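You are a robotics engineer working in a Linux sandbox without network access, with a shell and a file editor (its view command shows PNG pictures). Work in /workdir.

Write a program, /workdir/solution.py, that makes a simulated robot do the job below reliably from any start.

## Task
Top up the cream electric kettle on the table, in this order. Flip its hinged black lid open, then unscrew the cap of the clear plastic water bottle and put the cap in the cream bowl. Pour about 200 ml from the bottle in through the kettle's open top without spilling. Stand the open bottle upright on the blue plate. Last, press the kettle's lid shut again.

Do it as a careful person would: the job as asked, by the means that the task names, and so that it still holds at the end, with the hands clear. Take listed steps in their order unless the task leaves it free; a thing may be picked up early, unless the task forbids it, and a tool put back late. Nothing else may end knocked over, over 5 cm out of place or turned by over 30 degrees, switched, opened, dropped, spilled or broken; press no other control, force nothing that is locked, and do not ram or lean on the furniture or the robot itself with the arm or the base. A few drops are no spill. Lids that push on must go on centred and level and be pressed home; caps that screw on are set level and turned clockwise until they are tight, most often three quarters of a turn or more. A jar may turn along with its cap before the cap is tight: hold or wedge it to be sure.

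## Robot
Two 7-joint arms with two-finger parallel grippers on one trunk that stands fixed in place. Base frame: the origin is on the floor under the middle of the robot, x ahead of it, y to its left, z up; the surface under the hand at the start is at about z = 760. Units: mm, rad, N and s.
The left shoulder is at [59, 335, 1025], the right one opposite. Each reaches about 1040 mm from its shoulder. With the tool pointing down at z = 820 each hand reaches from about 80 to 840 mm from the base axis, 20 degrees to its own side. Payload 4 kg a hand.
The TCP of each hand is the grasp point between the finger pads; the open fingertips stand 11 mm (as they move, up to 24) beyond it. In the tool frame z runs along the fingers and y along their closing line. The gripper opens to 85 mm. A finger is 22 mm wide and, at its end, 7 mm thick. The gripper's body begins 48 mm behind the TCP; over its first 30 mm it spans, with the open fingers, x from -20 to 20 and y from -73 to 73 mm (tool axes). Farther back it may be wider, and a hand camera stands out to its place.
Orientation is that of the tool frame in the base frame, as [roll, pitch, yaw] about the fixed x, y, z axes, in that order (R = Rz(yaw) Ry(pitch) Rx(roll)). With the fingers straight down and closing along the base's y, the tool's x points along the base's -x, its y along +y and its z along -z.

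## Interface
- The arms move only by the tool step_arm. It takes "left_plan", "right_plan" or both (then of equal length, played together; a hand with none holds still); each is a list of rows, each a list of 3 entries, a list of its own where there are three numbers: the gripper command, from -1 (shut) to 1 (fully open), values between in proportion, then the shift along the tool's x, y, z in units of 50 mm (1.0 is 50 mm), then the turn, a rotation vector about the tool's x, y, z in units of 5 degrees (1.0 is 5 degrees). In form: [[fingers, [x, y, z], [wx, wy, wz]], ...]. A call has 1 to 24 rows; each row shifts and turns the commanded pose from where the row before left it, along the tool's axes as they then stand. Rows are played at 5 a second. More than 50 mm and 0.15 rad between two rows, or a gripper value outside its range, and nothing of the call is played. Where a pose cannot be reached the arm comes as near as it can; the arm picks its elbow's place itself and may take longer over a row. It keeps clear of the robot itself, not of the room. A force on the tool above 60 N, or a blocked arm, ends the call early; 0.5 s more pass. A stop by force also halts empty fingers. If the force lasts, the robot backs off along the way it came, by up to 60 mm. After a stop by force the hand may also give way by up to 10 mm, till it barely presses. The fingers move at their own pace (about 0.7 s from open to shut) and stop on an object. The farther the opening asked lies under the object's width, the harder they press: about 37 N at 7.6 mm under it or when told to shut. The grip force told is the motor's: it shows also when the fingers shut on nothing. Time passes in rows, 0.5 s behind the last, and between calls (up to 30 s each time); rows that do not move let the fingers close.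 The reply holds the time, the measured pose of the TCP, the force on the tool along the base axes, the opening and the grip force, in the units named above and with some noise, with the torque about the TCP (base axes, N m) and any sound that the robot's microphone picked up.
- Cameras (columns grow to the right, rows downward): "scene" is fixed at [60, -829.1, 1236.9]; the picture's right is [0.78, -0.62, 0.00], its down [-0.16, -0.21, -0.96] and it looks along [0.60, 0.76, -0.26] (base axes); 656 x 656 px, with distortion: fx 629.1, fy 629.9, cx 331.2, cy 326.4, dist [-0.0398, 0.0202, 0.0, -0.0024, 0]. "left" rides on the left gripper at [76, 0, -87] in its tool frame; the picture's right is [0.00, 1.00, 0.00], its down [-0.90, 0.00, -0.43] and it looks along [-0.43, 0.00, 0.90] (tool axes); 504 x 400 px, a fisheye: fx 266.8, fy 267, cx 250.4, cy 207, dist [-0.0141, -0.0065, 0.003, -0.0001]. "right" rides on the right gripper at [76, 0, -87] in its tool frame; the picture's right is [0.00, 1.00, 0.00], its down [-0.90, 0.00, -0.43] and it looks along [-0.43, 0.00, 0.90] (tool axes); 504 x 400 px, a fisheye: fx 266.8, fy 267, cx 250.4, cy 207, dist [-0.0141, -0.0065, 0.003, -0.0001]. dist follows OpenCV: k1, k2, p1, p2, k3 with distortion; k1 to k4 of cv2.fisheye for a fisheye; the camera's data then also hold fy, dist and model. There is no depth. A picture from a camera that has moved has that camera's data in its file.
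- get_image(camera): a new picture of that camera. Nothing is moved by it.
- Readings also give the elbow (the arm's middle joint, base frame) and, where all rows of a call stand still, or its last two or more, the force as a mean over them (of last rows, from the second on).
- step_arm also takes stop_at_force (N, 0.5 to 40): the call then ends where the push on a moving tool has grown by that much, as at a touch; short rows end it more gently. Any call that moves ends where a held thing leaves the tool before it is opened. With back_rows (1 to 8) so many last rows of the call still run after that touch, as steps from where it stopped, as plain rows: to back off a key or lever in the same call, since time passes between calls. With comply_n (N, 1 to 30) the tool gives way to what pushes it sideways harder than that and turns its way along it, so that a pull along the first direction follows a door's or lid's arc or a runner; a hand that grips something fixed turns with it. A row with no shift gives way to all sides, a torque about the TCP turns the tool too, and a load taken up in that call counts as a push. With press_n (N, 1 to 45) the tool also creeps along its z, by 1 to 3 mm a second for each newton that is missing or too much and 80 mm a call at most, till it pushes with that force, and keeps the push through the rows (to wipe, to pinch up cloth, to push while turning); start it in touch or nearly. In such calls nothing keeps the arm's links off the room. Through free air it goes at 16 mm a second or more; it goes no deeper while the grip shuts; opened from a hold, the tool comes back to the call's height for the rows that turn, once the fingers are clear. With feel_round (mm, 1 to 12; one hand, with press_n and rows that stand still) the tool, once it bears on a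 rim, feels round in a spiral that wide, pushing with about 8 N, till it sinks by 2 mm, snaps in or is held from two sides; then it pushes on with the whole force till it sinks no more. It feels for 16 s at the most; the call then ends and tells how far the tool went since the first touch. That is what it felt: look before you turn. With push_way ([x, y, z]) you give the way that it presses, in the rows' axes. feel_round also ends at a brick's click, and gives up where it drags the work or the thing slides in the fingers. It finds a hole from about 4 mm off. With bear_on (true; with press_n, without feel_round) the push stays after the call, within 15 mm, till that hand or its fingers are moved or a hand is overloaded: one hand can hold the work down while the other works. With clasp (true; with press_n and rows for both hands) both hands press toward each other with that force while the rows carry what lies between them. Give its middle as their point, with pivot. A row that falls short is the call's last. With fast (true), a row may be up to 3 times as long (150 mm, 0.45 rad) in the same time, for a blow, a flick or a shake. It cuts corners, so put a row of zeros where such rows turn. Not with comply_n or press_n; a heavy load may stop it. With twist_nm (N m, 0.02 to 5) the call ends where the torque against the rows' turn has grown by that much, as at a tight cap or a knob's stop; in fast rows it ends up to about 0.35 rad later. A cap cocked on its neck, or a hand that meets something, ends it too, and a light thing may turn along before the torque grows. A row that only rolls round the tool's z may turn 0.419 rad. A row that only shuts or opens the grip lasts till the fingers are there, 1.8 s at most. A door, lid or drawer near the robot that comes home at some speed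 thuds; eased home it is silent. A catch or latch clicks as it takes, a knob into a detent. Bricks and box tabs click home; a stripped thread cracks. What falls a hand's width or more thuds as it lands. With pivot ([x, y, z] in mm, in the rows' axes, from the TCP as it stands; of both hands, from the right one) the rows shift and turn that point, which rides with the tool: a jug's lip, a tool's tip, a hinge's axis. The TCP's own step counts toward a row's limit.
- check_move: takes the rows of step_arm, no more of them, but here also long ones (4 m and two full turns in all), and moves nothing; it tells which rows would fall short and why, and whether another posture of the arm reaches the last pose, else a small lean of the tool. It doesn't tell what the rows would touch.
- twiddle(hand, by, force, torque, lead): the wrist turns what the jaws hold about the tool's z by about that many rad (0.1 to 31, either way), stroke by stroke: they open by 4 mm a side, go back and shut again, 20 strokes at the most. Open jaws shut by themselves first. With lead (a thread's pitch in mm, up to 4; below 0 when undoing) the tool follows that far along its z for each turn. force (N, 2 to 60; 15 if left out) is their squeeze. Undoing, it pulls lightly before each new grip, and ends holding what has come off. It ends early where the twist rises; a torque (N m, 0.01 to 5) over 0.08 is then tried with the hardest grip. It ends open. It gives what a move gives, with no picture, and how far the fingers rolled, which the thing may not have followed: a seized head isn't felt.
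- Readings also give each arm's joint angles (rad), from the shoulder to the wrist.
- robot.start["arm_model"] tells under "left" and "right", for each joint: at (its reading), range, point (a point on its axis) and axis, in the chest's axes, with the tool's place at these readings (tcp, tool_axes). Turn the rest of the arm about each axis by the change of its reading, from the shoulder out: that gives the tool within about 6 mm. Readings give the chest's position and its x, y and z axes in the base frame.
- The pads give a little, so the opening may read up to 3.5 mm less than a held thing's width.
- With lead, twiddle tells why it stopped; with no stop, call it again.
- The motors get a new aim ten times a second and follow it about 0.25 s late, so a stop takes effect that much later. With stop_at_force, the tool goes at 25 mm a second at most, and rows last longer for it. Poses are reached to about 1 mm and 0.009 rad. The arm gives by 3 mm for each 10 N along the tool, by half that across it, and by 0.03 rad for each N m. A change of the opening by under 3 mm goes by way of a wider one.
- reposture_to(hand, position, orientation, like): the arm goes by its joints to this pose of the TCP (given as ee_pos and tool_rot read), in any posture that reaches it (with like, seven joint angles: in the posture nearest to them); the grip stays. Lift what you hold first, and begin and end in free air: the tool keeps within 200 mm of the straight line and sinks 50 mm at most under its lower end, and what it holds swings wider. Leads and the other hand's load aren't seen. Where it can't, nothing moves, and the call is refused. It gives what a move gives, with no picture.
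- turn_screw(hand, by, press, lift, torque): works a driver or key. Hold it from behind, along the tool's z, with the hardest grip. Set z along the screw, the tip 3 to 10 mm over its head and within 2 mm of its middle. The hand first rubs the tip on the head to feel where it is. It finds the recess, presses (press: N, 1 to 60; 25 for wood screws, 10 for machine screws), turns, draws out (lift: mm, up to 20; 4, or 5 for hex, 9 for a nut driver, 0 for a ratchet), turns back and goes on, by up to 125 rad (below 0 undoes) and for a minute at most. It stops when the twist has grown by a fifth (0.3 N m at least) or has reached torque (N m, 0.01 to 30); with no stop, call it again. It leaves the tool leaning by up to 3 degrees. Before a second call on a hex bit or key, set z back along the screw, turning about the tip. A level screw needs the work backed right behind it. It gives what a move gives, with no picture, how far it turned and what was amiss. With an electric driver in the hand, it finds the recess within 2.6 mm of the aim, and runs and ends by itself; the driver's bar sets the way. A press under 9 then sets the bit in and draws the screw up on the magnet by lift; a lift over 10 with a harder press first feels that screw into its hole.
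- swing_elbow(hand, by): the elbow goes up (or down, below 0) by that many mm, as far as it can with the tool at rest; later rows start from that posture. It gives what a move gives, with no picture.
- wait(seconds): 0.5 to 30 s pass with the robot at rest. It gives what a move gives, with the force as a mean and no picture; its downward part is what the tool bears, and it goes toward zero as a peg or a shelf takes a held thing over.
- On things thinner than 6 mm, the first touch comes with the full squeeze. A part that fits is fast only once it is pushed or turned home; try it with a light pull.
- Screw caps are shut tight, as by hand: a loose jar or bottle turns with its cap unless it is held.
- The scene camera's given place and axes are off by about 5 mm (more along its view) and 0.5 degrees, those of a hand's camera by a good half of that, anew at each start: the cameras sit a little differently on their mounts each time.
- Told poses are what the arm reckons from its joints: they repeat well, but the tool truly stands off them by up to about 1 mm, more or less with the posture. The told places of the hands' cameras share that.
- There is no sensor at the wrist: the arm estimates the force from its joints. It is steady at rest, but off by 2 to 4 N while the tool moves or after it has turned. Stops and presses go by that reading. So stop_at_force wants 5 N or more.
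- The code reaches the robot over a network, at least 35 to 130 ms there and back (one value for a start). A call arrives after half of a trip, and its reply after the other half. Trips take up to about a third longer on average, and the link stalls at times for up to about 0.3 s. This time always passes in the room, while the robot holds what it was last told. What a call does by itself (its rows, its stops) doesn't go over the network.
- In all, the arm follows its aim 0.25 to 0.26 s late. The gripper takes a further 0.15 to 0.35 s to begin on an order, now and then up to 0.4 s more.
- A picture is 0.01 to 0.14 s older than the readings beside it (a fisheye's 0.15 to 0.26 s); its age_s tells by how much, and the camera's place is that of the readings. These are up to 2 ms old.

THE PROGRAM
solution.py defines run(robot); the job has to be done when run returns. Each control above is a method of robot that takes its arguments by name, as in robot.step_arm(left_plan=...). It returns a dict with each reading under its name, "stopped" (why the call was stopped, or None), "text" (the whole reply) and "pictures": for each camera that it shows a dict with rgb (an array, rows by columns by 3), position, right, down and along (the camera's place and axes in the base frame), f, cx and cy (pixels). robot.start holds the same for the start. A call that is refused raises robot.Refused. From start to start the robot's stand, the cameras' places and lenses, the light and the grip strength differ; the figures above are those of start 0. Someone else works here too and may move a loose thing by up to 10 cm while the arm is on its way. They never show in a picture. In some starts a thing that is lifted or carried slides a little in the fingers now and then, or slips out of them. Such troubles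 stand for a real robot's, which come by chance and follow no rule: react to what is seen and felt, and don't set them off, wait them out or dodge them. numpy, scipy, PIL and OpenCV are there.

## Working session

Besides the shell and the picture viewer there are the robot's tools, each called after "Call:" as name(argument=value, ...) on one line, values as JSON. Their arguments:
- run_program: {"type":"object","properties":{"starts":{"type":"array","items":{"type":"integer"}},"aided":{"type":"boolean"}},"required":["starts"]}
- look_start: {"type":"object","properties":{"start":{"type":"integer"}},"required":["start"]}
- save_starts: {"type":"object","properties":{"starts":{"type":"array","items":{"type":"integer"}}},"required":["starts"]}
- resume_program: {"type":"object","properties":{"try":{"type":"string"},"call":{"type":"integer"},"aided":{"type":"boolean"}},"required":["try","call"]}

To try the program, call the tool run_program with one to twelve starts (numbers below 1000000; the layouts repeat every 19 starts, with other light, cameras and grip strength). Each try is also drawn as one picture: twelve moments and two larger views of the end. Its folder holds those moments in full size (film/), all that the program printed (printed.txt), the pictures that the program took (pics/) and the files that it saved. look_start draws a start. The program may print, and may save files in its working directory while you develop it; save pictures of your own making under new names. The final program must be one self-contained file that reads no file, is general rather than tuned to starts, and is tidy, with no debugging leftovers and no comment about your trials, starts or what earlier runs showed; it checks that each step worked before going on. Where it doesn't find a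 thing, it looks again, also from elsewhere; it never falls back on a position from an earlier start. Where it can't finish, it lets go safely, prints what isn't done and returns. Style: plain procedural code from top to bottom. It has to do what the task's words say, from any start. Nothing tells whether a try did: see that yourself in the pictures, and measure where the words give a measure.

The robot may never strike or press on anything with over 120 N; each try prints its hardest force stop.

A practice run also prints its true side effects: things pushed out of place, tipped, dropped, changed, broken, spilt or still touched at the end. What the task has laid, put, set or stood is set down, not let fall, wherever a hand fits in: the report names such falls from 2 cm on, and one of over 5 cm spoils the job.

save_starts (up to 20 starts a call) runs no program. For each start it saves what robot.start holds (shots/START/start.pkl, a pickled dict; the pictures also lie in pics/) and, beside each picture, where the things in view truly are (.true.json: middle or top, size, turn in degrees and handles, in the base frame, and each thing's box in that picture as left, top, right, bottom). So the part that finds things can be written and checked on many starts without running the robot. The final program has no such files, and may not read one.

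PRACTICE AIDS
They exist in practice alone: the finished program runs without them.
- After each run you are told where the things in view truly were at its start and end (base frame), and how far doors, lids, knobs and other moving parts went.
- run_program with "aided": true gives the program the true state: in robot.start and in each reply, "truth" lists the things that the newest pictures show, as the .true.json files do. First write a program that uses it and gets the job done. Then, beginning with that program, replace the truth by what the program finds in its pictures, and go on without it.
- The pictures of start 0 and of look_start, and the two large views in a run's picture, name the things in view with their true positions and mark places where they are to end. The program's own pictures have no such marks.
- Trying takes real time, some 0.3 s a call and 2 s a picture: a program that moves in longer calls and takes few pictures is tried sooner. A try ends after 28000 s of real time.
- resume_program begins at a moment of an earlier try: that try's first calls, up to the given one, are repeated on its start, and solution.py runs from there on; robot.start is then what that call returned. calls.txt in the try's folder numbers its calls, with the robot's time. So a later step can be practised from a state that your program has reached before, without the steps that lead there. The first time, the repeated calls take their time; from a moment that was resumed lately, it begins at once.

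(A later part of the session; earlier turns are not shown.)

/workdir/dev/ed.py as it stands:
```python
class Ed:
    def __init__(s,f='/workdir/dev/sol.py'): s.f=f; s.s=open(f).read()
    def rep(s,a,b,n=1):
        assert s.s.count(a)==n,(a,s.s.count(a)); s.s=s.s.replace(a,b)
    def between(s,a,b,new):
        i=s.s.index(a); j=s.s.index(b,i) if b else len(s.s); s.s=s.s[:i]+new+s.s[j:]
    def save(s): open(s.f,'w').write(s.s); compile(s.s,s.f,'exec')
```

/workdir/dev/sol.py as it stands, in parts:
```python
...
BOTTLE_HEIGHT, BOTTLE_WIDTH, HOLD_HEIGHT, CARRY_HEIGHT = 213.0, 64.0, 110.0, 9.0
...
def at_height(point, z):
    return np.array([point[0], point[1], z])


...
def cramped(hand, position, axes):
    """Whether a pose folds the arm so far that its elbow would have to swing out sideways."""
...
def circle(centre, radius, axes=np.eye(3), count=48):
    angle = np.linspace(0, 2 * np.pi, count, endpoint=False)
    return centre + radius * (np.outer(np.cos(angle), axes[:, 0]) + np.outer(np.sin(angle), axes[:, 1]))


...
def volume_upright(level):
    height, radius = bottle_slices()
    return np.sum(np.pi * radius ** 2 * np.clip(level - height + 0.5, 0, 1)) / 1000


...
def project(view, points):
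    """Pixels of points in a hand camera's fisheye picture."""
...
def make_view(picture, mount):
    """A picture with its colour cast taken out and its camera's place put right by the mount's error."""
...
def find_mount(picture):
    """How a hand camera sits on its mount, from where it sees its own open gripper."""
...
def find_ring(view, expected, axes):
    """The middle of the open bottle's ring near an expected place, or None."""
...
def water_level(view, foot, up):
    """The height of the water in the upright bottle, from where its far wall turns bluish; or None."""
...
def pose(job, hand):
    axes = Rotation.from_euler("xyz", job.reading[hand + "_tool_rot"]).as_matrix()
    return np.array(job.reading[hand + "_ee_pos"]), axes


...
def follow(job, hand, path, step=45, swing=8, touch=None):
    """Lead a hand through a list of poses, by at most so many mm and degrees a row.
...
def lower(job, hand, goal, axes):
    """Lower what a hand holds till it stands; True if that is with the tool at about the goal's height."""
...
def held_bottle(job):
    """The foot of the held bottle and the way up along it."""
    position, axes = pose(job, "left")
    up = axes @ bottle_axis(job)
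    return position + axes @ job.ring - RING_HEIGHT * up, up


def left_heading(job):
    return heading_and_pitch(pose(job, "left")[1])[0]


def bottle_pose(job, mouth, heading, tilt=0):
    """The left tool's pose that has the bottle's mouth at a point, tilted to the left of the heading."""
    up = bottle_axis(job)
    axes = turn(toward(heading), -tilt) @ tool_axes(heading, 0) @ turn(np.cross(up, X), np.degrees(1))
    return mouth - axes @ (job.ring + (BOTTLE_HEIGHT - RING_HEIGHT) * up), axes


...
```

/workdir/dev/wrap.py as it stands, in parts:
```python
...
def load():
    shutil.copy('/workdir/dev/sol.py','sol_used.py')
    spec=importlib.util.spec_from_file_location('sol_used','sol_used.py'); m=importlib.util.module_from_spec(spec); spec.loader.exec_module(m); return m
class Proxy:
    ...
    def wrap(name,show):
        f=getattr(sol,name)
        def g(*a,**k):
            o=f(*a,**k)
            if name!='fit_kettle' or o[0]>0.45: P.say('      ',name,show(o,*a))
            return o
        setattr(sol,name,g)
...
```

```bash
cd /workdir/dev; cat > /tmp/e.py <<'EOF'
import sys; sys.path.insert(0,'/workdir/dev')
from ed import Ed
e=Ed()
e.between('def lower(job, hand, goal, axes):','# ---------------------------------------------------------------- looking','''def lower(job, hand, goal, axes, slack):
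    """Lower what a hand holds till it stands; True if that is with the tool at most the slack over the goal."""
    over = np.clip(pose(job, hand)[0][2] - goal[2], 0, slack + 6)
    if follow(job, hand, [(goal + over * Z, axes)], 12, touch=12):
        return False
    for _ in range(2):
        touched = follow(job, hand, [(goal - 16 * Z, axes)], 3, touch=6)
        if not touched or pose(job, hand)[0][2] < goal[2] + 3:
            break
    return touched and pose(job, hand)[0][2] < goal[2] + slack


''')
e.rep('''left_heading(job)))


def leave_bottle''','''left_heading(job)), slack=6)


def leave_bottle''')
e.rep('''at_height(position, floor + 23), axes)''','''at_height(position, floor + 23), axes, slack=15)''')
e.rep('''    feet = [(at_height(foot, height), left_heading(job)), (at_height(goal, height), heading), (goal, heading)]
    return [bottle_pose(job, point + BOTTLE_HEIGHT * Z, way) for point, way in feet]
''','''    path = []
    for share in np.linspace(0, 1, 7):
        mouth = at_height(foot + share * (goal - foot), height + BOTTLE_HEIGHT)
        position, axes = bottle_pose(job, mouth, (1 - share) * left_heading(job) + share * heading)
        while 0 < share < 1 and cramped("left", position, axes):
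            position = position + 5 * axes[:, 2]
        path.append((position, axes))
    return path + [bottle_pose(job, goal + BOTTLE_HEIGHT * Z, heading)]
''')
e.save()
EOF
python3 /tmp/e.py; cd ..; cat > solution.py <<'EOF'
import sys; sys.path.insert(0,'/workdir/dev')
import scen
def run(robot): scen.run(robot,{0:('put_cap',(497,-214)),3:('move_bottle',(0,100)),6:('move_plate',(0,-40)),9:('drop_cap',(-60,-30)),
 1:('move_bottle',(-100,0)),4:('move_bottle',(-60,20)),7:('move_kettle',(-70,-70)),10:('move_bottle',(-45,85)),
 2:('move_bottle',(-80,60)),5:('drop_cap',(20,-60)),8:('move_kettle',(95,-20),'unscrew_cap'),11:('move_bowl',(30,90))})
EOF
```

```text
(no output)
```

Call:
run_program(starts=[0,1,2,3,4,5,6,7,8,9,10,11], aided=true)

```text
start 0: the program ran to its end; ended at 240 s after 133 calls; force stops 0; side effects: none; picture: runs/020_start0/film.png
truly, at the start (base frame, mm): electric kettle lid middle [619.0, 134.0, 959.0], turned to -0.0 degrees (shut 0.0, open 82.0); water bottle middle [590.0, -120.0, 866.0], turned 90.0 degrees; electric kettle middle [620.0, 162.0, 858.0], turned 90.0 degrees; side plate middle [710.0, -330.0, 770.0], turned 90.0 degrees; lid middle [590.0, -120.0, 970.0], turned 90.0 degrees; cereal bowl middle [490.0, -300.0, 794.0], turned 90.0 degrees
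truly, at the end (base frame, mm): electric kettle lid middle [620.0, 134.0, 959.0], turned to -0.0 degrees (shut 0.0, open 82.0); water bottle middle [706.0, -331.0, 873.0], turned 86.0 degrees; electric kettle middle [620.0, 162.0, 858.0], turned 89.0 degrees; side plate middle [710.0, -330.0, 770.0], turned 90.0 degrees; cereal bowl middle [490.0, -300.0, 794.0], turned 90.0 degrees; lid middle [487.0, -301.0, 774.0], turned -26.0 degrees
truly, parts that move: electric kettle lid turns from 0 (shut) to 82 (open) degrees: -0 at the start, -0 to 82 on the way, -0 at the end; electric kettle switch turns from 0 (shut) to 14 (open) degrees: -0 at the start, -0 to -0 on the way, 0 at the end
SCENARIO ('put_cap', (497, -214))
Poured about 200 ml.
The kettle is topped up.
real 335 s

start 1: the program ran to its end; ended at 264 s after 155 calls; force stops 0; side effects: none; picture: runs/020_start1/film.png
truly, at the start (base frame, mm): electric kettle lid middle [569.0, 183.0, 959.0], turned to -0.0 degrees (shut 0.0, open 82.0); water bottle middle [540.0, -70.0, 866.0], turned 90.0 degrees; electric kettle middle [570.0, 211.0, 858.0], turned 90.0 degrees; side plate middle [660.0, -280.0, 770.0], turned 90.0 degrees; lid middle [540.0, -70.0, 970.0], turned 90.0 degrees; cereal bowl middle [440.0, -250.0, 794.0], turned 90.0 degrees
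truly, at the end (base frame, mm): electric kettle lid middle [569.0, 184.0, 959.0], turned to -0.0 degrees (shut 0.0, open 82.0); water bottle middle [655.0, -282.0, 873.0], turned 86.0 degrees; electric kettle middle [569.0, 212.0, 858.0], turned 90.0 degrees; side plate middle [660.0, -280.0, 770.0], turned 90.0 degrees; cereal bowl middle [440.0, -250.0, 794.0], turned 90.0 degrees; lid middle [439.0, -251.0, 774.0], turned -3.0 degrees; electric kettle switch middle [666.0, 236.0, 782.0], turned to 0.0 degrees (shut 0.0, open 14.0)
truly, parts that move: electric kettle lid turns from 0 (shut) to 82 (open) degrees: -0 at the start, -0 to 82 on the way, -0 at the end; electric kettle switch turns from 0 (shut) to 14 (open) degrees: -0 at the start, -0 to -0 on the way, 0 at the end
SCENARIO ('move_bottle', (-100, 0))
Poured about 200 ml.
The kettle is topped up.
real 353 s

start 2: the program ran to its end; ended at 264 s after 155 calls; force stops 0; side effects: none; picture: runs/020_start2/film.png
truly, at the start (base frame, mm): electric kettle lid middle [619.0, 183.0, 959.0], turned to -0.0 degrees (shut 0.0, open 82.0); water bottle middle [590.0, -70.0, 866.0], turned 90.0 degrees; electric kettle middle [620.0, 211.0, 858.0], turned 90.0 degrees; side plate middle [710.0, -280.0, 770.0], turned 90.0 degrees; lid middle [590.0, -70.0, 970.0], turned 90.0 degrees; cereal bowl middle [490.0, -250.0, 794.0], turned 90.0 degrees
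truly, at the end (base frame, mm): electric kettle lid middle [618.0, 183.0, 959.0], turned to -0.0 degrees (shut 0.0, open 82.0); water bottle middle [706.0, -283.0, 873.0], turned 86.0 degrees; electric kettle middle [619.0, 211.0, 858.0], turned 90.0 degrees; side plate middle [710.0, -280.0, 770.0], turned 90.0 degrees; cereal bowl middle [490.0, -250.0, 794.0], turned 90.0 degrees; lid middle [489.0, -252.0, 774.0], turned -45.0 degrees
truly, parts that move: electric kettle lid turns from 0 (shut) to 82 (open) degrees: -0 at the start, -0 to 82 on the way, -0 at the end; electric kettle switch turns from 0 (shut) to 14 (open) degrees: -0 at the start, -0 to -0 on the way, 0 at the end
SCENARIO ('move_bottle', (-80, 60))
Poured about 199 ml.
The kettle is topped up.
real 361 s

start 3: the program ran to its end; ended at 292 s after 157 calls; force stops 0; side effects: none; picture: runs/020_start3/film.png
truly, at the start (base frame, mm): electric kettle lid middle [619.0, 134.0, 959.0], turned to -0.0 degrees (shut 0.0, open 82.0); water bottle middle [590.0, -120.0, 866.0], turned 90.0 degrees; electric kettle middle [620.0, 162.0, 858.0], turned 90.0 degrees; side plate middle [710.0, -330.0, 770.0], turned 90.0 degrees; lid middle [590.0, -120.0, 970.0], turned 90.0 degrees; cereal bowl middle [490.0, -300.0, 794.0], turned 90.0 degrees
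truly, at the end (base frame, mm): electric kettle lid middle [620.0, 135.0, 959.0], turned to -0.0 degrees (shut 0.0, open 82.0); water bottle middle [705.0, -329.0, 873.0], turned 88.0 degrees; electric kettle middle [621.0, 163.0, 858.0], turned 89.0 degrees; side plate middle [710.0, -330.0, 770.0], turned 90.0 degrees; cereal bowl middle [490.0, -300.0, 794.0], turned 90.0 degrees; lid middle [488.0, -301.0, 774.0], turned 38.0 degrees
truly, parts that move: electric kettle lid turns from 0 (shut) to 82 (open) degrees: -0 at the start, -0 to 82 on the way, -0 at the end; electric kettle switch turns from 0 (shut) to 14 (open) degrees: -0 at the start, -0 to -0 on the way, 0 at the end
SCENARIO ('move_bottle', (0, 100))
Poured about 200 ml.
The kettle is topped up.
real 382 s

start 4: the program ran to its end; ended at 271 s after 156 calls; force stops 0; side effects: none; picture: runs/020_start4/film.png
truly, at the start (base frame, mm): electric kettle lid middle [569.0, 183.0, 959.0], turned to -0.0 degrees (shut 0.0, open 82.0); water bottle middle [540.0, -70.0, 866.0], turned 90.0 degrees; electric kettle middle [570.0, 211.0, 858.0], turned 90.0 degrees; side plate middle [660.0, -280.0, 770.0], turned 90.0 degrees; lid middle [540.0, -70.0, 970.0], turned 90.0 degrees; cereal bowl middle [440.0, -250.0, 794.0], turned 90.0 degrees
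truly, at the end (base frame, mm): electric kettle lid middle [568.0, 183.0, 959.0], turned to -0.0 degrees (shut 0.0, open 82.0); water bottle middle [656.0, -279.0, 873.0], turned 84.0 degrees; electric kettle middle [570.0, 211.0, 858.0], turned 89.0 degrees; side plate middle [660.0, -280.0, 770.0], turned 90.0 degrees; cereal bowl middle [440.0, -250.0, 794.0], turned 90.0 degrees; lid middle [438.0, -250.0, 774.0], turned -42.0 degrees; electric kettle switch middle [666.0, 234.0, 782.0], turned to 0.0 degrees (shut 0.0, open 14.0)
truly, parts that move: electric kettle lid turns from 0 (shut) to 82 (open) degrees: -0 at the start, -0 to 82 on the way, -0 at the end; electric kettle switch turns from 0 (shut) to 14 (open) degrees: -0 at the start, -0 to -0 on the way, 0 at the end
SCENARIO ('move_bottle', (-60, 20))
Poured about 200 ml.
The kettle is topped up.
real 359 s

start 5: the program ran to its end; ended at 339 s after 183 calls; force stops 0; side effects: none; picture: runs/020_start5/film.png
truly, at the start (base frame, mm): electric kettle lid middle [619.0, 183.0, 959.0], turned to -0.0 degrees (shut 0.0, open 82.0); water bottle middle [590.0, -70.0, 866.0], turned 90.0 degrees; electric kettle middle [620.0, 211.0, 858.0], turned 90.0 degrees; side plate middle [710.0, -280.0, 770.0], turned 90.0 degrees; lid middle [590.0, -70.0, 970.0], turned 90.0 degrees; cereal bowl middle [490.0, -250.0, 794.0], turned 90.0 degrees
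truly, at the end (base frame, mm): electric kettle lid middle [621.0, 184.0, 959.0], turned to -0.0 degrees (shut 0.0, open 82.0); water bottle middle [706.0, -283.0, 873.0], turned 86.0 degrees; electric kettle middle [621.0, 212.0, 858.0], turned 89.0 degrees; side plate middle [710.0, -280.0, 770.0], turned 90.0 degrees; cereal bowl middle [490.0, -250.0, 794.0], turned 90.0 degrees; lid middle [490.0, -252.0, 774.0], turned -105.0 degrees
truly, parts that move: electric kettle lid turns from 0 (shut) to 82 (open) degrees: -0 at the start, -0 to 82 on the way, -0 at the end; electric kettle switch turns from 0 (shut) to 14 (open) degrees: -0 at the start, -0 to -0 on the way, 0 at the end
SCENARIO ('drop_cap', (20, -60))
Trouble: the cap has left the right hand
Poured about 201 ml.
The kettle is topped up.
real 411 s

start 6: the program ran to its end; ended at 255 s after 136 calls; force stops 0; side effects: none; picture: runs/020_start6/film.png
truly, at the start (base frame, mm): electric kettle lid middle [619.0, 133.0, 959.0], turned to -0.0 degrees (shut 0.0, open 82.0); water bottle middle [590.0, -120.0, 866.0], turned 90.0 degrees; electric kettle middle [620.0, 161.0, 858.0], turned 90.0 degrees; side plate middle [710.0, -330.0, 770.0], turned 90.0 degrees; lid middle [590.0, -120.0, 970.0], turned 90.0 degrees
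truly, at the end (base frame, mm): electric kettle lid middle [620.0, 133.0, 959.0], turned to -0.0 degrees (shut 0.0, open 82.0); water bottle middle [702.0, -341.0, 873.0], turned 80.0 degrees; electric kettle middle [620.0, 161.0, 858.0], turned 90.0 degrees; side plate middle [710.0, -343.0, 770.0], turned 90.0 degrees; cereal bowl middle [490.0, -300.0, 794.0], turned 90.0 degrees; lid middle [489.0, -300.0, 774.0], turned -25.0 degrees
truly, parts that move: electric kettle lid turns from 0 (shut) to 82 (open) degrees: -0 at the start, -0 to 82 on the way, -0 at the end; electric kettle switch turns from 0 (shut) to 14 (open) degrees: -0 at the start, -0 to -0 on the way, 0 at the end
SCENARIO ('move_plate', (0, -40))
Poured about 201 ml.
The kettle is topped up.
real 337 s

start 7: the program ran to its end; ended at 267 s after 152 calls; force stops 0; side effects: kettle was pushed out of place; picture: runs/020_start7/film.png
truly, at the start (base frame, mm): electric kettle lid middle [569.0, 183.0, 959.0], turned to -0.0 degrees (shut 0.0, open 82.0); water bottle middle [540.0, -70.0, 866.0], turned 90.0 degrees; electric kettle middle [570.0, 211.0, 858.0], turned 90.0 degrees; side plate middle [660.0, -280.0, 770.0], turned 90.0 degrees; lid middle [540.0, -70.0, 970.0], turned 90.0 degrees; cereal bowl middle [440.0, -250.0, 794.0], turned 90.0 degrees
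truly, at the end (base frame, mm): electric kettle lid middle [498.0, 117.0, 959.0], turned to -0.0 degrees (shut 0.0, open 82.0); water bottle middle [652.0, -280.0, 873.0], turned 45.0 degrees; electric kettle middle [499.0, 145.0, 858.0], turned 90.0 degrees; side plate middle [660.0, -280.0, 770.0], turned 90.0 degrees; cereal bowl middle [440.0, -250.0, 794.0], turned 90.0 degrees; electric kettle switch middle [595.0, 169.0, 782.0], turned to 0.0 degrees (shut 0.0, open 14.0); lid middle [437.0, -250.0, 774.0], turned -18.0 degrees
truly, parts that move: electric kettle lid turns from 0 (shut) to 82 (open) degrees: -0 at the start, -0 to 82 on the way, -0 at the end; electric kettle switch turns from 0 (shut) to 14 (open) degrees: -0 at the start, -0 to -0 on the way, 0 at the end
SCENARIO ('move_kettle', (-70, -70))
Poured about 200 ml.
The kettle is topped up.
real 359 s

start 8: the program ran to its end; ended at 258 s after 138 calls; force stops 0; side effects: kettle was pushed out of place; picture: runs/020_start8/film.png
truly, at the start (base frame, mm): electric kettle lid middle [619.0, 183.0, 959.0], turned to -0.0 degrees (shut 0.0, open 82.0); water bottle middle [590.0, -70.0, 866.0], turned 90.0 degrees; electric kettle middle [620.0, 211.0, 858.0], turned 90.0 degrees; side plate middle [710.0, -280.0, 770.0], turned 90.0 degrees; lid middle [590.0, -70.0, 970.0], turned 90.0 degrees; cereal bowl middle [490.0, -250.0, 794.0], turned 90.0 degrees
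truly, at the end (base frame, mm): electric kettle lid middle [707.0, 166.0, 959.0], turned to -0.0 degrees (shut 0.0, open 82.0); water bottle middle [707.0, -283.0, 873.0], turned 82.0 degrees; electric kettle middle [708.0, 194.0, 858.0], turned 87.0 degrees; side plate middle [710.0, -280.0, 770.0], turned 90.0 degrees; cereal bowl middle [490.0, -250.0, 794.0], turned 90.0 degrees; lid middle [487.0, -249.0, 774.0], turned -20.0 degrees
truly, parts that move: electric kettle lid turns from 0 (shut) to 82 (open) degrees: -0 at the start, -0 to 82 on the way, -0 at the end; electric kettle switch turns from 0 (shut) to 14 (open) degrees: -0 at the start, -0 to -0 on the way, 0 at the end
SCENARIO ('move_kettle', (95, -20), 'unscrew_cap')
Poured about 200 ml.
The kettle is topped up.
real 352 s

start 9: the program ran to its end; ended at 344 s after 196 calls; force stops 0; side effects: none; picture: runs/020_start9/film.png
truly, at the start (base frame, mm): electric kettle lid middle [619.0, 134.0, 959.0], turned to -0.0 degrees (shut 0.0, open 82.0); water bottle middle [590.0, -120.0, 866.0], turned 90.0 degrees; electric kettle middle [620.0, 162.0, 858.0], turned 90.0 degrees; side plate middle [710.0, -330.0, 770.0], turned 90.0 degrees; lid middle [590.0, -120.0, 970.0], turned 90.0 degrees; cereal bowl middle [490.0, -300.0, 794.0], turned 90.0 degrees
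truly, at the end (base frame, mm): electric kettle lid middle [620.0, 134.0, 959.0], turned to -0.0 degrees (shut 0.0, open 82.0); water bottle middle [706.0, -331.0, 873.0], turned 89.0 degrees; electric kettle middle [621.0, 162.0, 858.0], turned 90.0 degrees; side plate middle [710.0, -330.0, 770.0], turned 90.0 degrees; cereal bowl middle [490.0, -300.0, 794.0], turned 90.0 degrees; lid middle [488.0, -299.0, 774.0], turned 128.0 degrees
truly, parts that move: electric kettle lid turns from 0 (shut) to 82 (open) degrees: -0 at the start, -0 to 82 on the way, -0 at the end; electric kettle switch turns from 0 (shut) to 14 (open) degrees: -0 at the start, -0 to -0 on the way, 0 at the end
SCENARIO ('drop_cap', (-60, -30))
Trouble: the cap has left the right hand
Poured about 200 ml.
The kettle is topped up.
real 400 s

start 10: the program ran to its end; ended at 261 s after 155 calls; force stops 0; side effects: none; picture: runs/020_start10/film.png
truly, at the start (base frame, mm): electric kettle lid middle [569.0, 183.0, 959.0], turned to -0.0 degrees (shut 0.0, open 82.0); water bottle middle [540.0, -70.0, 866.0], turned 90.0 degrees; electric kettle middle [570.0, 211.0, 858.0], turned 90.0 degrees; side plate middle [660.0, -280.0, 770.0], turned 90.0 degrees; lid middle [540.0, -70.0, 970.0], turned 90.0 degrees; cereal bowl middle [440.0, -250.0, 794.0], turned 90.0 degrees
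truly, at the end (base frame, mm): electric kettle lid middle [569.0, 184.0, 959.0], turned to -0.0 degrees (shut 0.0, open 82.0); water bottle middle [656.0, -280.0, 873.0], turned 86.0 degrees; electric kettle middle [570.0, 212.0, 858.0], turned 90.0 degrees; side plate middle [660.0, -280.0, 770.0], turned 90.0 degrees; cereal bowl middle [440.0, -250.0, 794.0], turned 90.0 degrees; lid middle [439.0, -251.0, 774.0], turned 10.0 degrees; electric kettle switch middle [667.0, 236.0, 782.0], turned to 0.0 degrees (shut 0.0, open 14.0)
truly, parts that move: electric kettle lid turns from 0 (shut) to 82 (open) degrees: -0 at the start, -0 to 82 on the way, -0 at the end; electric kettle switch turns from 0 (shut) to 14 (open) degrees: -0 at the start, -0 to -0 on the way, 0 at the end
SCENARIO ('move_bottle', (-45, 85))
Poured about 200 ml.
The kettle is topped up.
real 365 s

start 11: the program ran to its end; ended at 279 s after 167 calls; force stops 0; side effects: bowl cream was pushed out of place; picture: runs/020_start11/film.png
truly, at the start (base frame, mm): electric kettle lid middle [619.0, 183.0, 959.0], turned to -0.0 degrees (shut 0.0, open 82.0); water bottle middle [590.0, -70.0, 866.0], turned 90.0 degrees; electric kettle middle [620.0, 211.0, 858.0], turned 90.0 degrees; side plate middle [710.0, -280.0, 770.0], turned 90.0 degrees; lid middle [590.0, -70.0, 970.0], turned 90.0 degrees; cereal bowl middle [490.0, -250.0, 794.0], turned 90.0 degrees
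truly, at the end (base frame, mm): electric kettle lid middle [619.0, 184.0, 959.0], turned to -0.0 degrees (shut 0.0, open 82.0); water bottle middle [707.0, -282.0, 873.0], turned 72.0 degrees; electric kettle middle [619.0, 212.0, 858.0], turned 90.0 degrees; side plate middle [710.0, -280.0, 770.0], turned 90.0 degrees
truly, parts that move: electric kettle lid turns from 0 (shut) to 82 (open) degrees: -0 at the start, -0 to 82 on the way, -0 at the end; electric kettle switch turns from 0 (shut) to 14 (open) degrees: -0 at the start, -0 to -0 on the way, 0 at the end
SCENARIO ('move_bowl', (30, 90))
Trouble: the right hand did not get through: out of reach
Poured about 200 ml.
The kettle is topped up.
real 391 s
```

```bash
cd /workdir; grep -B3 "attempt.*False" runs/020_start11/log.txt | cut -c1-170; for d in runs/020_*; do echo -n "$d min elbow z: "; grep " L " $d/log.txt | sed 's/.* el \[ *\([-0-9]*\) *\([-0-9]*\) *\([-0-9]*\)\].*/\3/' | sort -n | head -1; done; cat > solution.py <<'EOF'
import sys; sys.path.insert(0,'/workdir/dev')
import wrap
def run(robot): wrap.run(robot,flow=True)
EOF
```

```text
12 t=27.8  R 14 p [ 520.  -234.9  814.7] F [-3.9 -7.3 14.6] gap 18.5 el [ 329 -352 1347] q [-0.1  0.7 -0.4  1.7  0.4  0.8  2.6]  
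13 t=29.8 set_fingers R 1 p [ 520.6 -234.7  817.6] F [-1.9  0.5  0.7] gap 40.3 el [ 327 -360 1348] q [-0.1  0.7 -0.4  1.7  0.3  0.8  2.7]  ["right hand out of reach, appr
14 t=32.4  R 10 p [ 517.2 -228.4 1000.9] F [-1.8  0.2 -1.9] gap 40.3 el [ 245 -358 1402] q [-0.1  0.5 -0.5  1.5  0.2  1.3  2.7]  
       attempt open_lid False
runs/020_start0 min elbow z: 1111
runs/020_start1 min elbow z: 1143
runs/020_start10 min elbow z: 1152
runs/020_start11 min elbow z: 1118
runs/020_start2 min elbow z: 1122
runs/020_start3 min elbow z: 1115
runs/020_start4 min elbow z: 1154
runs/020_start5 min elbow z: 1142
runs/020_start6 min elbow z: 1108
runs/020_start7 min elbow z: 1131
runs/020_start8 min elbow z: 1134
runs/020_start9 min elbow z: 1113
```

Call:
run_program(starts=[28,29,30,31,32,33], aided=true)

```text
start 28: the program ran to its end; ended at 235 s after 129 calls; force stops 0; side effects: none; picture: runs/021_start28/film.png
truly, at the start (base frame, mm): electric kettle lid middle [619.0, 134.0, 959.0], turned to -0.0 degrees (shut 0.0, open 82.0); water bottle middle [590.0, -120.0, 866.0], turned 90.0 degrees; electric kettle middle [620.0, 162.0, 858.0], turned 90.0 degrees; side plate middle [710.0, -330.0, 770.0], turned 90.0 degrees; lid middle [590.0, -120.0, 970.0], turned 90.0 degrees; cereal bowl middle [490.0, -300.0, 794.0], turned 90.0 degrees
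truly, at the end (base frame, mm): electric kettle lid middle [619.0, 134.0, 959.0], turned to -0.0 degrees (shut 0.0, open 82.0); water bottle middle [702.0, -329.0, 873.0], turned 89.0 degrees; electric kettle middle [619.0, 162.0, 858.0], turned 90.0 degrees; side plate middle [710.0, -330.0, 770.0], turned 90.0 degrees; cereal bowl middle [490.0, -300.0, 794.0], turned 90.0 degrees; lid middle [489.0, -299.0, 774.0], turned -25.0 degrees
truly, parts that move: electric kettle lid turns from 0 (shut) to 82 (open) degrees: -0 at the start, -0 to 82 on the way, -0 at the end; electric kettle switch turns from 0 (shut) to 14 (open) degrees: -0 at the start, -0 to -0 on the way, 0 at the end
Poured about 200 ml.
The kettle is topped up.
real 351 s

start 29: the program ran to its end; ended at 243 s after 129 calls; force stops 0; side effects: none; picture: runs/021_start29/film.png
truly, at the start (base frame, mm): electric kettle lid middle [569.0, 183.0, 959.0], turned to -0.0 degrees (shut 0.0, open 82.0); water bottle middle [540.0, -70.0, 866.0], turned 90.0 degrees; electric kettle middle [570.0, 211.0, 858.0], turned 90.0 degrees; side plate middle [660.0, -280.0, 770.0], turned 90.0 degrees; lid middle [540.0, -70.0, 970.0], turned 90.0 degrees; cereal bowl middle [440.0, -250.0, 794.0], turned 90.0 degrees
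truly, at the end (base frame, mm): electric kettle lid middle [569.0, 184.0, 959.0], turned to -0.0 degrees (shut 0.0, open 82.0); water bottle middle [658.0, -284.0, 873.0], turned 89.0 degrees; electric kettle middle [570.0, 212.0, 858.0], turned 89.0 degrees; side plate middle [660.0, -280.0, 770.0], turned 90.0 degrees; cereal bowl middle [440.0, -250.0, 794.0], turned 90.0 degrees; lid middle [438.0, -251.0, 774.0], turned -17.0 degrees; electric kettle switch middle [667.0, 236.0, 782.0], turned to 0.0 degrees (shut 0.0, open 14.0)
truly, parts that move: electric kettle lid turns from 0 (shut) to 82 (open) degrees: -0 at the start, -0 to 82 on the way, -0 at the end; electric kettle switch turns from 0 (shut) to 14 (open) degrees: -0 at the start, -0 to -0 on the way, 0 at the end
Poured about 212 ml.
The kettle is topped up.
real 359 s

start 30: the program ran to its end; ended at 244 s after 129 calls; force stops 0; side effects: none; picture: runs/021_start30/film.png
truly, at the start (base frame, mm): electric kettle lid middle [619.0, 183.0, 959.0], turned to -0.0 degrees (shut 0.0, open 82.0); water bottle middle [590.0, -70.0, 866.0], turned 90.0 degrees; electric kettle middle [620.0, 211.0, 858.0], turned 90.0 degrees; side plate middle [710.0, -280.0, 770.0], turned 90.0 degrees; lid middle [590.0, -70.0, 970.0], turned 90.0 degrees; cereal bowl middle [490.0, -250.0, 794.0], turned 90.0 degrees
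truly, at the end (base frame, mm): electric kettle lid middle [620.0, 185.0, 959.0], turned to -0.0 degrees (shut 0.0, open 82.0); water bottle middle [703.0, -279.0, 873.0], turned 80.0 degrees; electric kettle middle [621.0, 213.0, 858.0], turned 89.0 degrees; side plate middle [710.0, -280.0, 770.0], turned 90.0 degrees; cereal bowl middle [490.0, -250.0, 794.0], turned 90.0 degrees; lid middle [489.0, -251.0, 774.0], turned -19.0 degrees
truly, parts that move: electric kettle lid turns from 0 (shut) to 82 (open) degrees: -0 at the start, -0 to 82 on the way, -0 at the end; electric kettle switch turns from 0 (shut) to 14 (open) degrees: -0 at the start, -0 to -0 on the way, 0 at the end
Poured about 192 ml.
The kettle is topped up.
real 355 s

start 31: the program ran to its end; ended at 228 s after 128 calls; force stops 0; side effects: none; picture: runs/021_start31/film.png
truly, at the start (base frame, mm): electric kettle lid middle [569.0, 183.0, 959.0], turned to -0.0 degrees (shut 0.0, open 82.0); water bottle middle [540.0, -70.0, 866.0], turned 90.0 degrees; electric kettle middle [570.0, 211.0, 858.0], turned 90.0 degrees; side plate middle [660.0, -280.0, 770.0], turned 90.0 degrees; lid middle [540.0, -70.0, 970.0], turned 90.0 degrees; cereal bowl middle [440.0, -250.0, 794.0], turned 90.0 degrees
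truly, at the end (base frame, mm): electric kettle lid middle [570.0, 185.0, 959.0], turned to -0.0 degrees (shut 0.0, open 82.0); water bottle middle [655.0, -281.0, 873.0], turned 85.0 degrees; electric kettle middle [571.0, 213.0, 858.0], turned 89.0 degrees; side plate middle [660.0, -280.0, 770.0], turned 90.0 degrees; cereal bowl middle [440.0, -250.0, 794.0], turned 90.0 degrees; lid middle [437.0, -250.0, 774.0], turned -17.0 degrees; electric kettle switch middle [668.0, 235.0, 782.0], turned to 0.0 degrees (shut 0.0, open 14.0)
truly, parts that move: electric kettle lid turns from 0 (shut) to 82 (open) degrees: -0 at the start, -0 to 82 on the way, -0 at the end; electric kettle switch turns from 0 (shut) to 14 (open) degrees: -0 at the start, -0 to -0 on the way, 0 at the end
Poured about 194 ml.
The kettle is topped up.
real 341 s

start 32: the program ran to its end; ended at 229 s after 128 calls; force stops 0; side effects: none; picture: runs/021_start32/film.png
truly, at the start (base frame, mm): electric kettle lid middle [619.0, 183.0, 959.0], turned to -0.0 degrees (shut 0.0, open 82.0); water bottle middle [590.0, -70.0, 866.0], turned 90.0 degrees; electric kettle middle [620.0, 211.0, 858.0], turned 90.0 degrees; side plate middle [710.0, -280.0, 770.0], turned 90.0 degrees; lid middle [590.0, -70.0, 970.0], turned 90.0 degrees; cereal bowl middle [490.0, -250.0, 794.0], turned 90.0 degrees
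truly, at the end (base frame, mm): electric kettle lid middle [619.0, 184.0, 959.0], turned to -0.0 degrees (shut 0.0, open 82.0); water bottle middle [708.0, -283.0, 873.0], turned 80.0 degrees; electric kettle middle [619.0, 212.0, 858.0], turned 90.0 degrees; side plate middle [710.0, -280.0, 770.0], turned 90.0 degrees; cereal bowl middle [490.0, -250.0, 794.0], turned 90.0 degrees; lid middle [487.0, -251.0, 774.0], turned -18.0 degrees
truly, parts that move: electric kettle lid turns from 0 (shut) to 82 (open) degrees: -0 at the start, -0 to 82 on the way, -0 at the end; electric kettle switch turns from 0 (shut) to 14 (open) degrees: -0 at the start, -0 to -0 on the way, 0 at the end
Poured about 212 ml.
The kettle is topped up.
real 347 s

start 33: the program ran to its end; ended at 235 s after 129 calls; force stops 0; side effects: none; picture: runs/021_start33/film.png
truly, at the start (base frame, mm): electric kettle lid middle [569.0, 184.0, 959.0], turned to -0.0 degrees (shut 0.0, open 82.0); water bottle middle [540.0, -70.0, 866.0], turned 90.0 degrees; electric kettle middle [570.0, 212.0, 858.0], turned 90.0 degrees; side plate middle [660.0, -280.0, 770.0], turned 90.0 degrees; lid middle [540.0, -70.0, 970.0], turned 90.0 degrees
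truly, at the end (base frame, mm): electric kettle lid middle [570.0, 185.0, 959.0], turned to -0.0 degrees (shut 0.0, open 82.0); water bottle middle [654.0, -283.0, 873.0], turned 85.0 degrees; electric kettle middle [571.0, 213.0, 858.0], turned 89.0 degrees; side plate middle [660.0, -280.0, 770.0], turned 90.0 degrees; cereal bowl middle [440.0, -250.0, 794.0], turned 90.0 degrees; lid middle [437.0, -250.0, 774.0], turned -16.0 degrees; electric kettle switch middle [668.0, 235.0, 782.0], turned to 0.0 degrees (shut 0.0, open 14.0)
truly, parts that move: electric kettle lid turns from 0 (shut) to 82 (open) degrees: -0 at the start, -0 to 82 on the way, -0 at the end; electric kettle switch turns from 0 (shut) to 14 (open) degrees: -0 at the start, -0 to -0 on the way, 0 at the end
Poured about 194 ml.
The kettle is topped up.
real 346 s
```

```bash
cd /workdir; for d in runs/021_*; do echo "== $d"; grep "water_level\|see_grasp \[" $d/log.txt | tr -s ' ' | tr '\n' ';'; echo; done; cat > dev/t14.py <<'EOF'
import sys; sys.path.insert(0,'/workdir/dev')
from sol import *; import pickle,glob
from PIL import Image
def L(f): return pickle.load(open(f,'rb'))
rows=[[],[]]
for d in sys.argv[1:]:
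    s=L(d+'/start.pkl'); M=find_mount(s['pictures']['left']); k=0
    for f in sorted(glob.glob(d+'/v*_l.pkl')):
        p=L(f)
        if 'water_left' not in p['stack']: continue
        v=make_view(p['pic'],M); im=p['pic']['rgb'].copy(); r=p['r']
        job=SimpleNamespace(reading=r,ring=90*X); pos,ax=pose(job,'left'); job.ring=ax.T@(find_ring(v,pos+ax@job.ring,ax[:,[1,2,0]])-pos)
        foot,up=held_bottle(job); lv=water_level(v,foot,up); print(f,lv,round(volume_upright(lv)),'Fz',r['left_wrist_force'][2])
        for q in project(v,circle(foot+lv*up,31.4,count=24)): cv2.circle(im,tuple(int(x) for x in q),1,(255,0,0),-1)
        rows[min(k,1)].append(im[:,100:400]); k+=1
Image.fromarray(np.vstack([np.hstack(r) for r in rows])).save('pics/z.png')
EOF
python3 dev/t14.py runs/021_start{28,29,30,31,32}
```

```text
== runs/021_start28
 see_grasp [90. -0.1 -2.4]; water_level 138.0; see_grasp [90.6 -0.2 0.2]; see_grasp [89.5 0.1 -3.3]; water_level 73.0; see_grasp [89.4 0.5 -3.7]; see_grasp [89.8 0.4 -3.8];
== runs/021_start29
 see_grasp [89.3 -1.1 -0.8]; water_level 139.0; see_grasp [90.6 -0.6 1.6]; see_grasp [89. -1.1 -0.3]; water_level 70.0; see_grasp [89.3 -1.2 -0.3]; see_grasp [86.5 -1.1 -4.3];
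== runs/021_start30
 see_grasp [91.8 0.3 -0.3]; water_level 138.5; see_grasp [92.8 0.2 1.9]; see_grasp [91.8 -0.1 -0.3]; water_level 76.0; see_grasp [91.9 -0.1 -0. ]; see_grasp [91.4 -0.1 -1.2];
== runs/021_start31
 see_grasp [89.6 -1.1 -1.3]; water_level 138.5; see_grasp [90.5 -0.3 0.3]; see_grasp [89.8 -0.9 -1.4]; water_level 75.5; see_grasp [89.8 -0.8 -1.4]; see_grasp [89.5 -1.2 -1.8];
== runs/021_start32
 see_grasp [89. -1.4 -0.3]; water_level 139.0; see_grasp [91.3 -0.8 2.9]; see_grasp [89.1 -1.4 -0.8]; water_level 70.0; see_grasp [89.1 -1.4 -0.7]; see_grasp [89.4 -1.2 -1.3];
== runs/021_start33
 see_grasp [89. -0.8 0.1]; water_level 139.5; see_grasp [90.4 -0. 2.2]; see_grasp [88.9 -0.9 0. ]; water_level 76.5; see_grasp [89.2 -1.1 -0.1]; see_grasp [88.9 -1.2 -0.6];
runs/021_start28/v079_l.pkl 138.0 421 Fz -2.9
runs/021_start28/v092_l.pkl 73.0 221 Fz -1.3
runs/021_start29/v079_l.pkl 139.0 424 Fz -5.1
runs/021_start29/v092_l.pkl 70.0 212 Fz -4.0
runs/021_start30/v079_l.pkl 138.5 423 Fz -4.2
runs/021_start30/v092_l.pkl 76.0 230 Fz -1.3
runs/021_start31/v078_l.pkl 138.5 423 Fz -6.1
runs/021_start31/v091_l.pkl 75.5 229 Fz -2.8
runs/021_start32/v078_l.pkl 139.0 424 Fz -3.5
runs/021_start32/v091_l.pkl 70.0 212 Fz -1.8
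```

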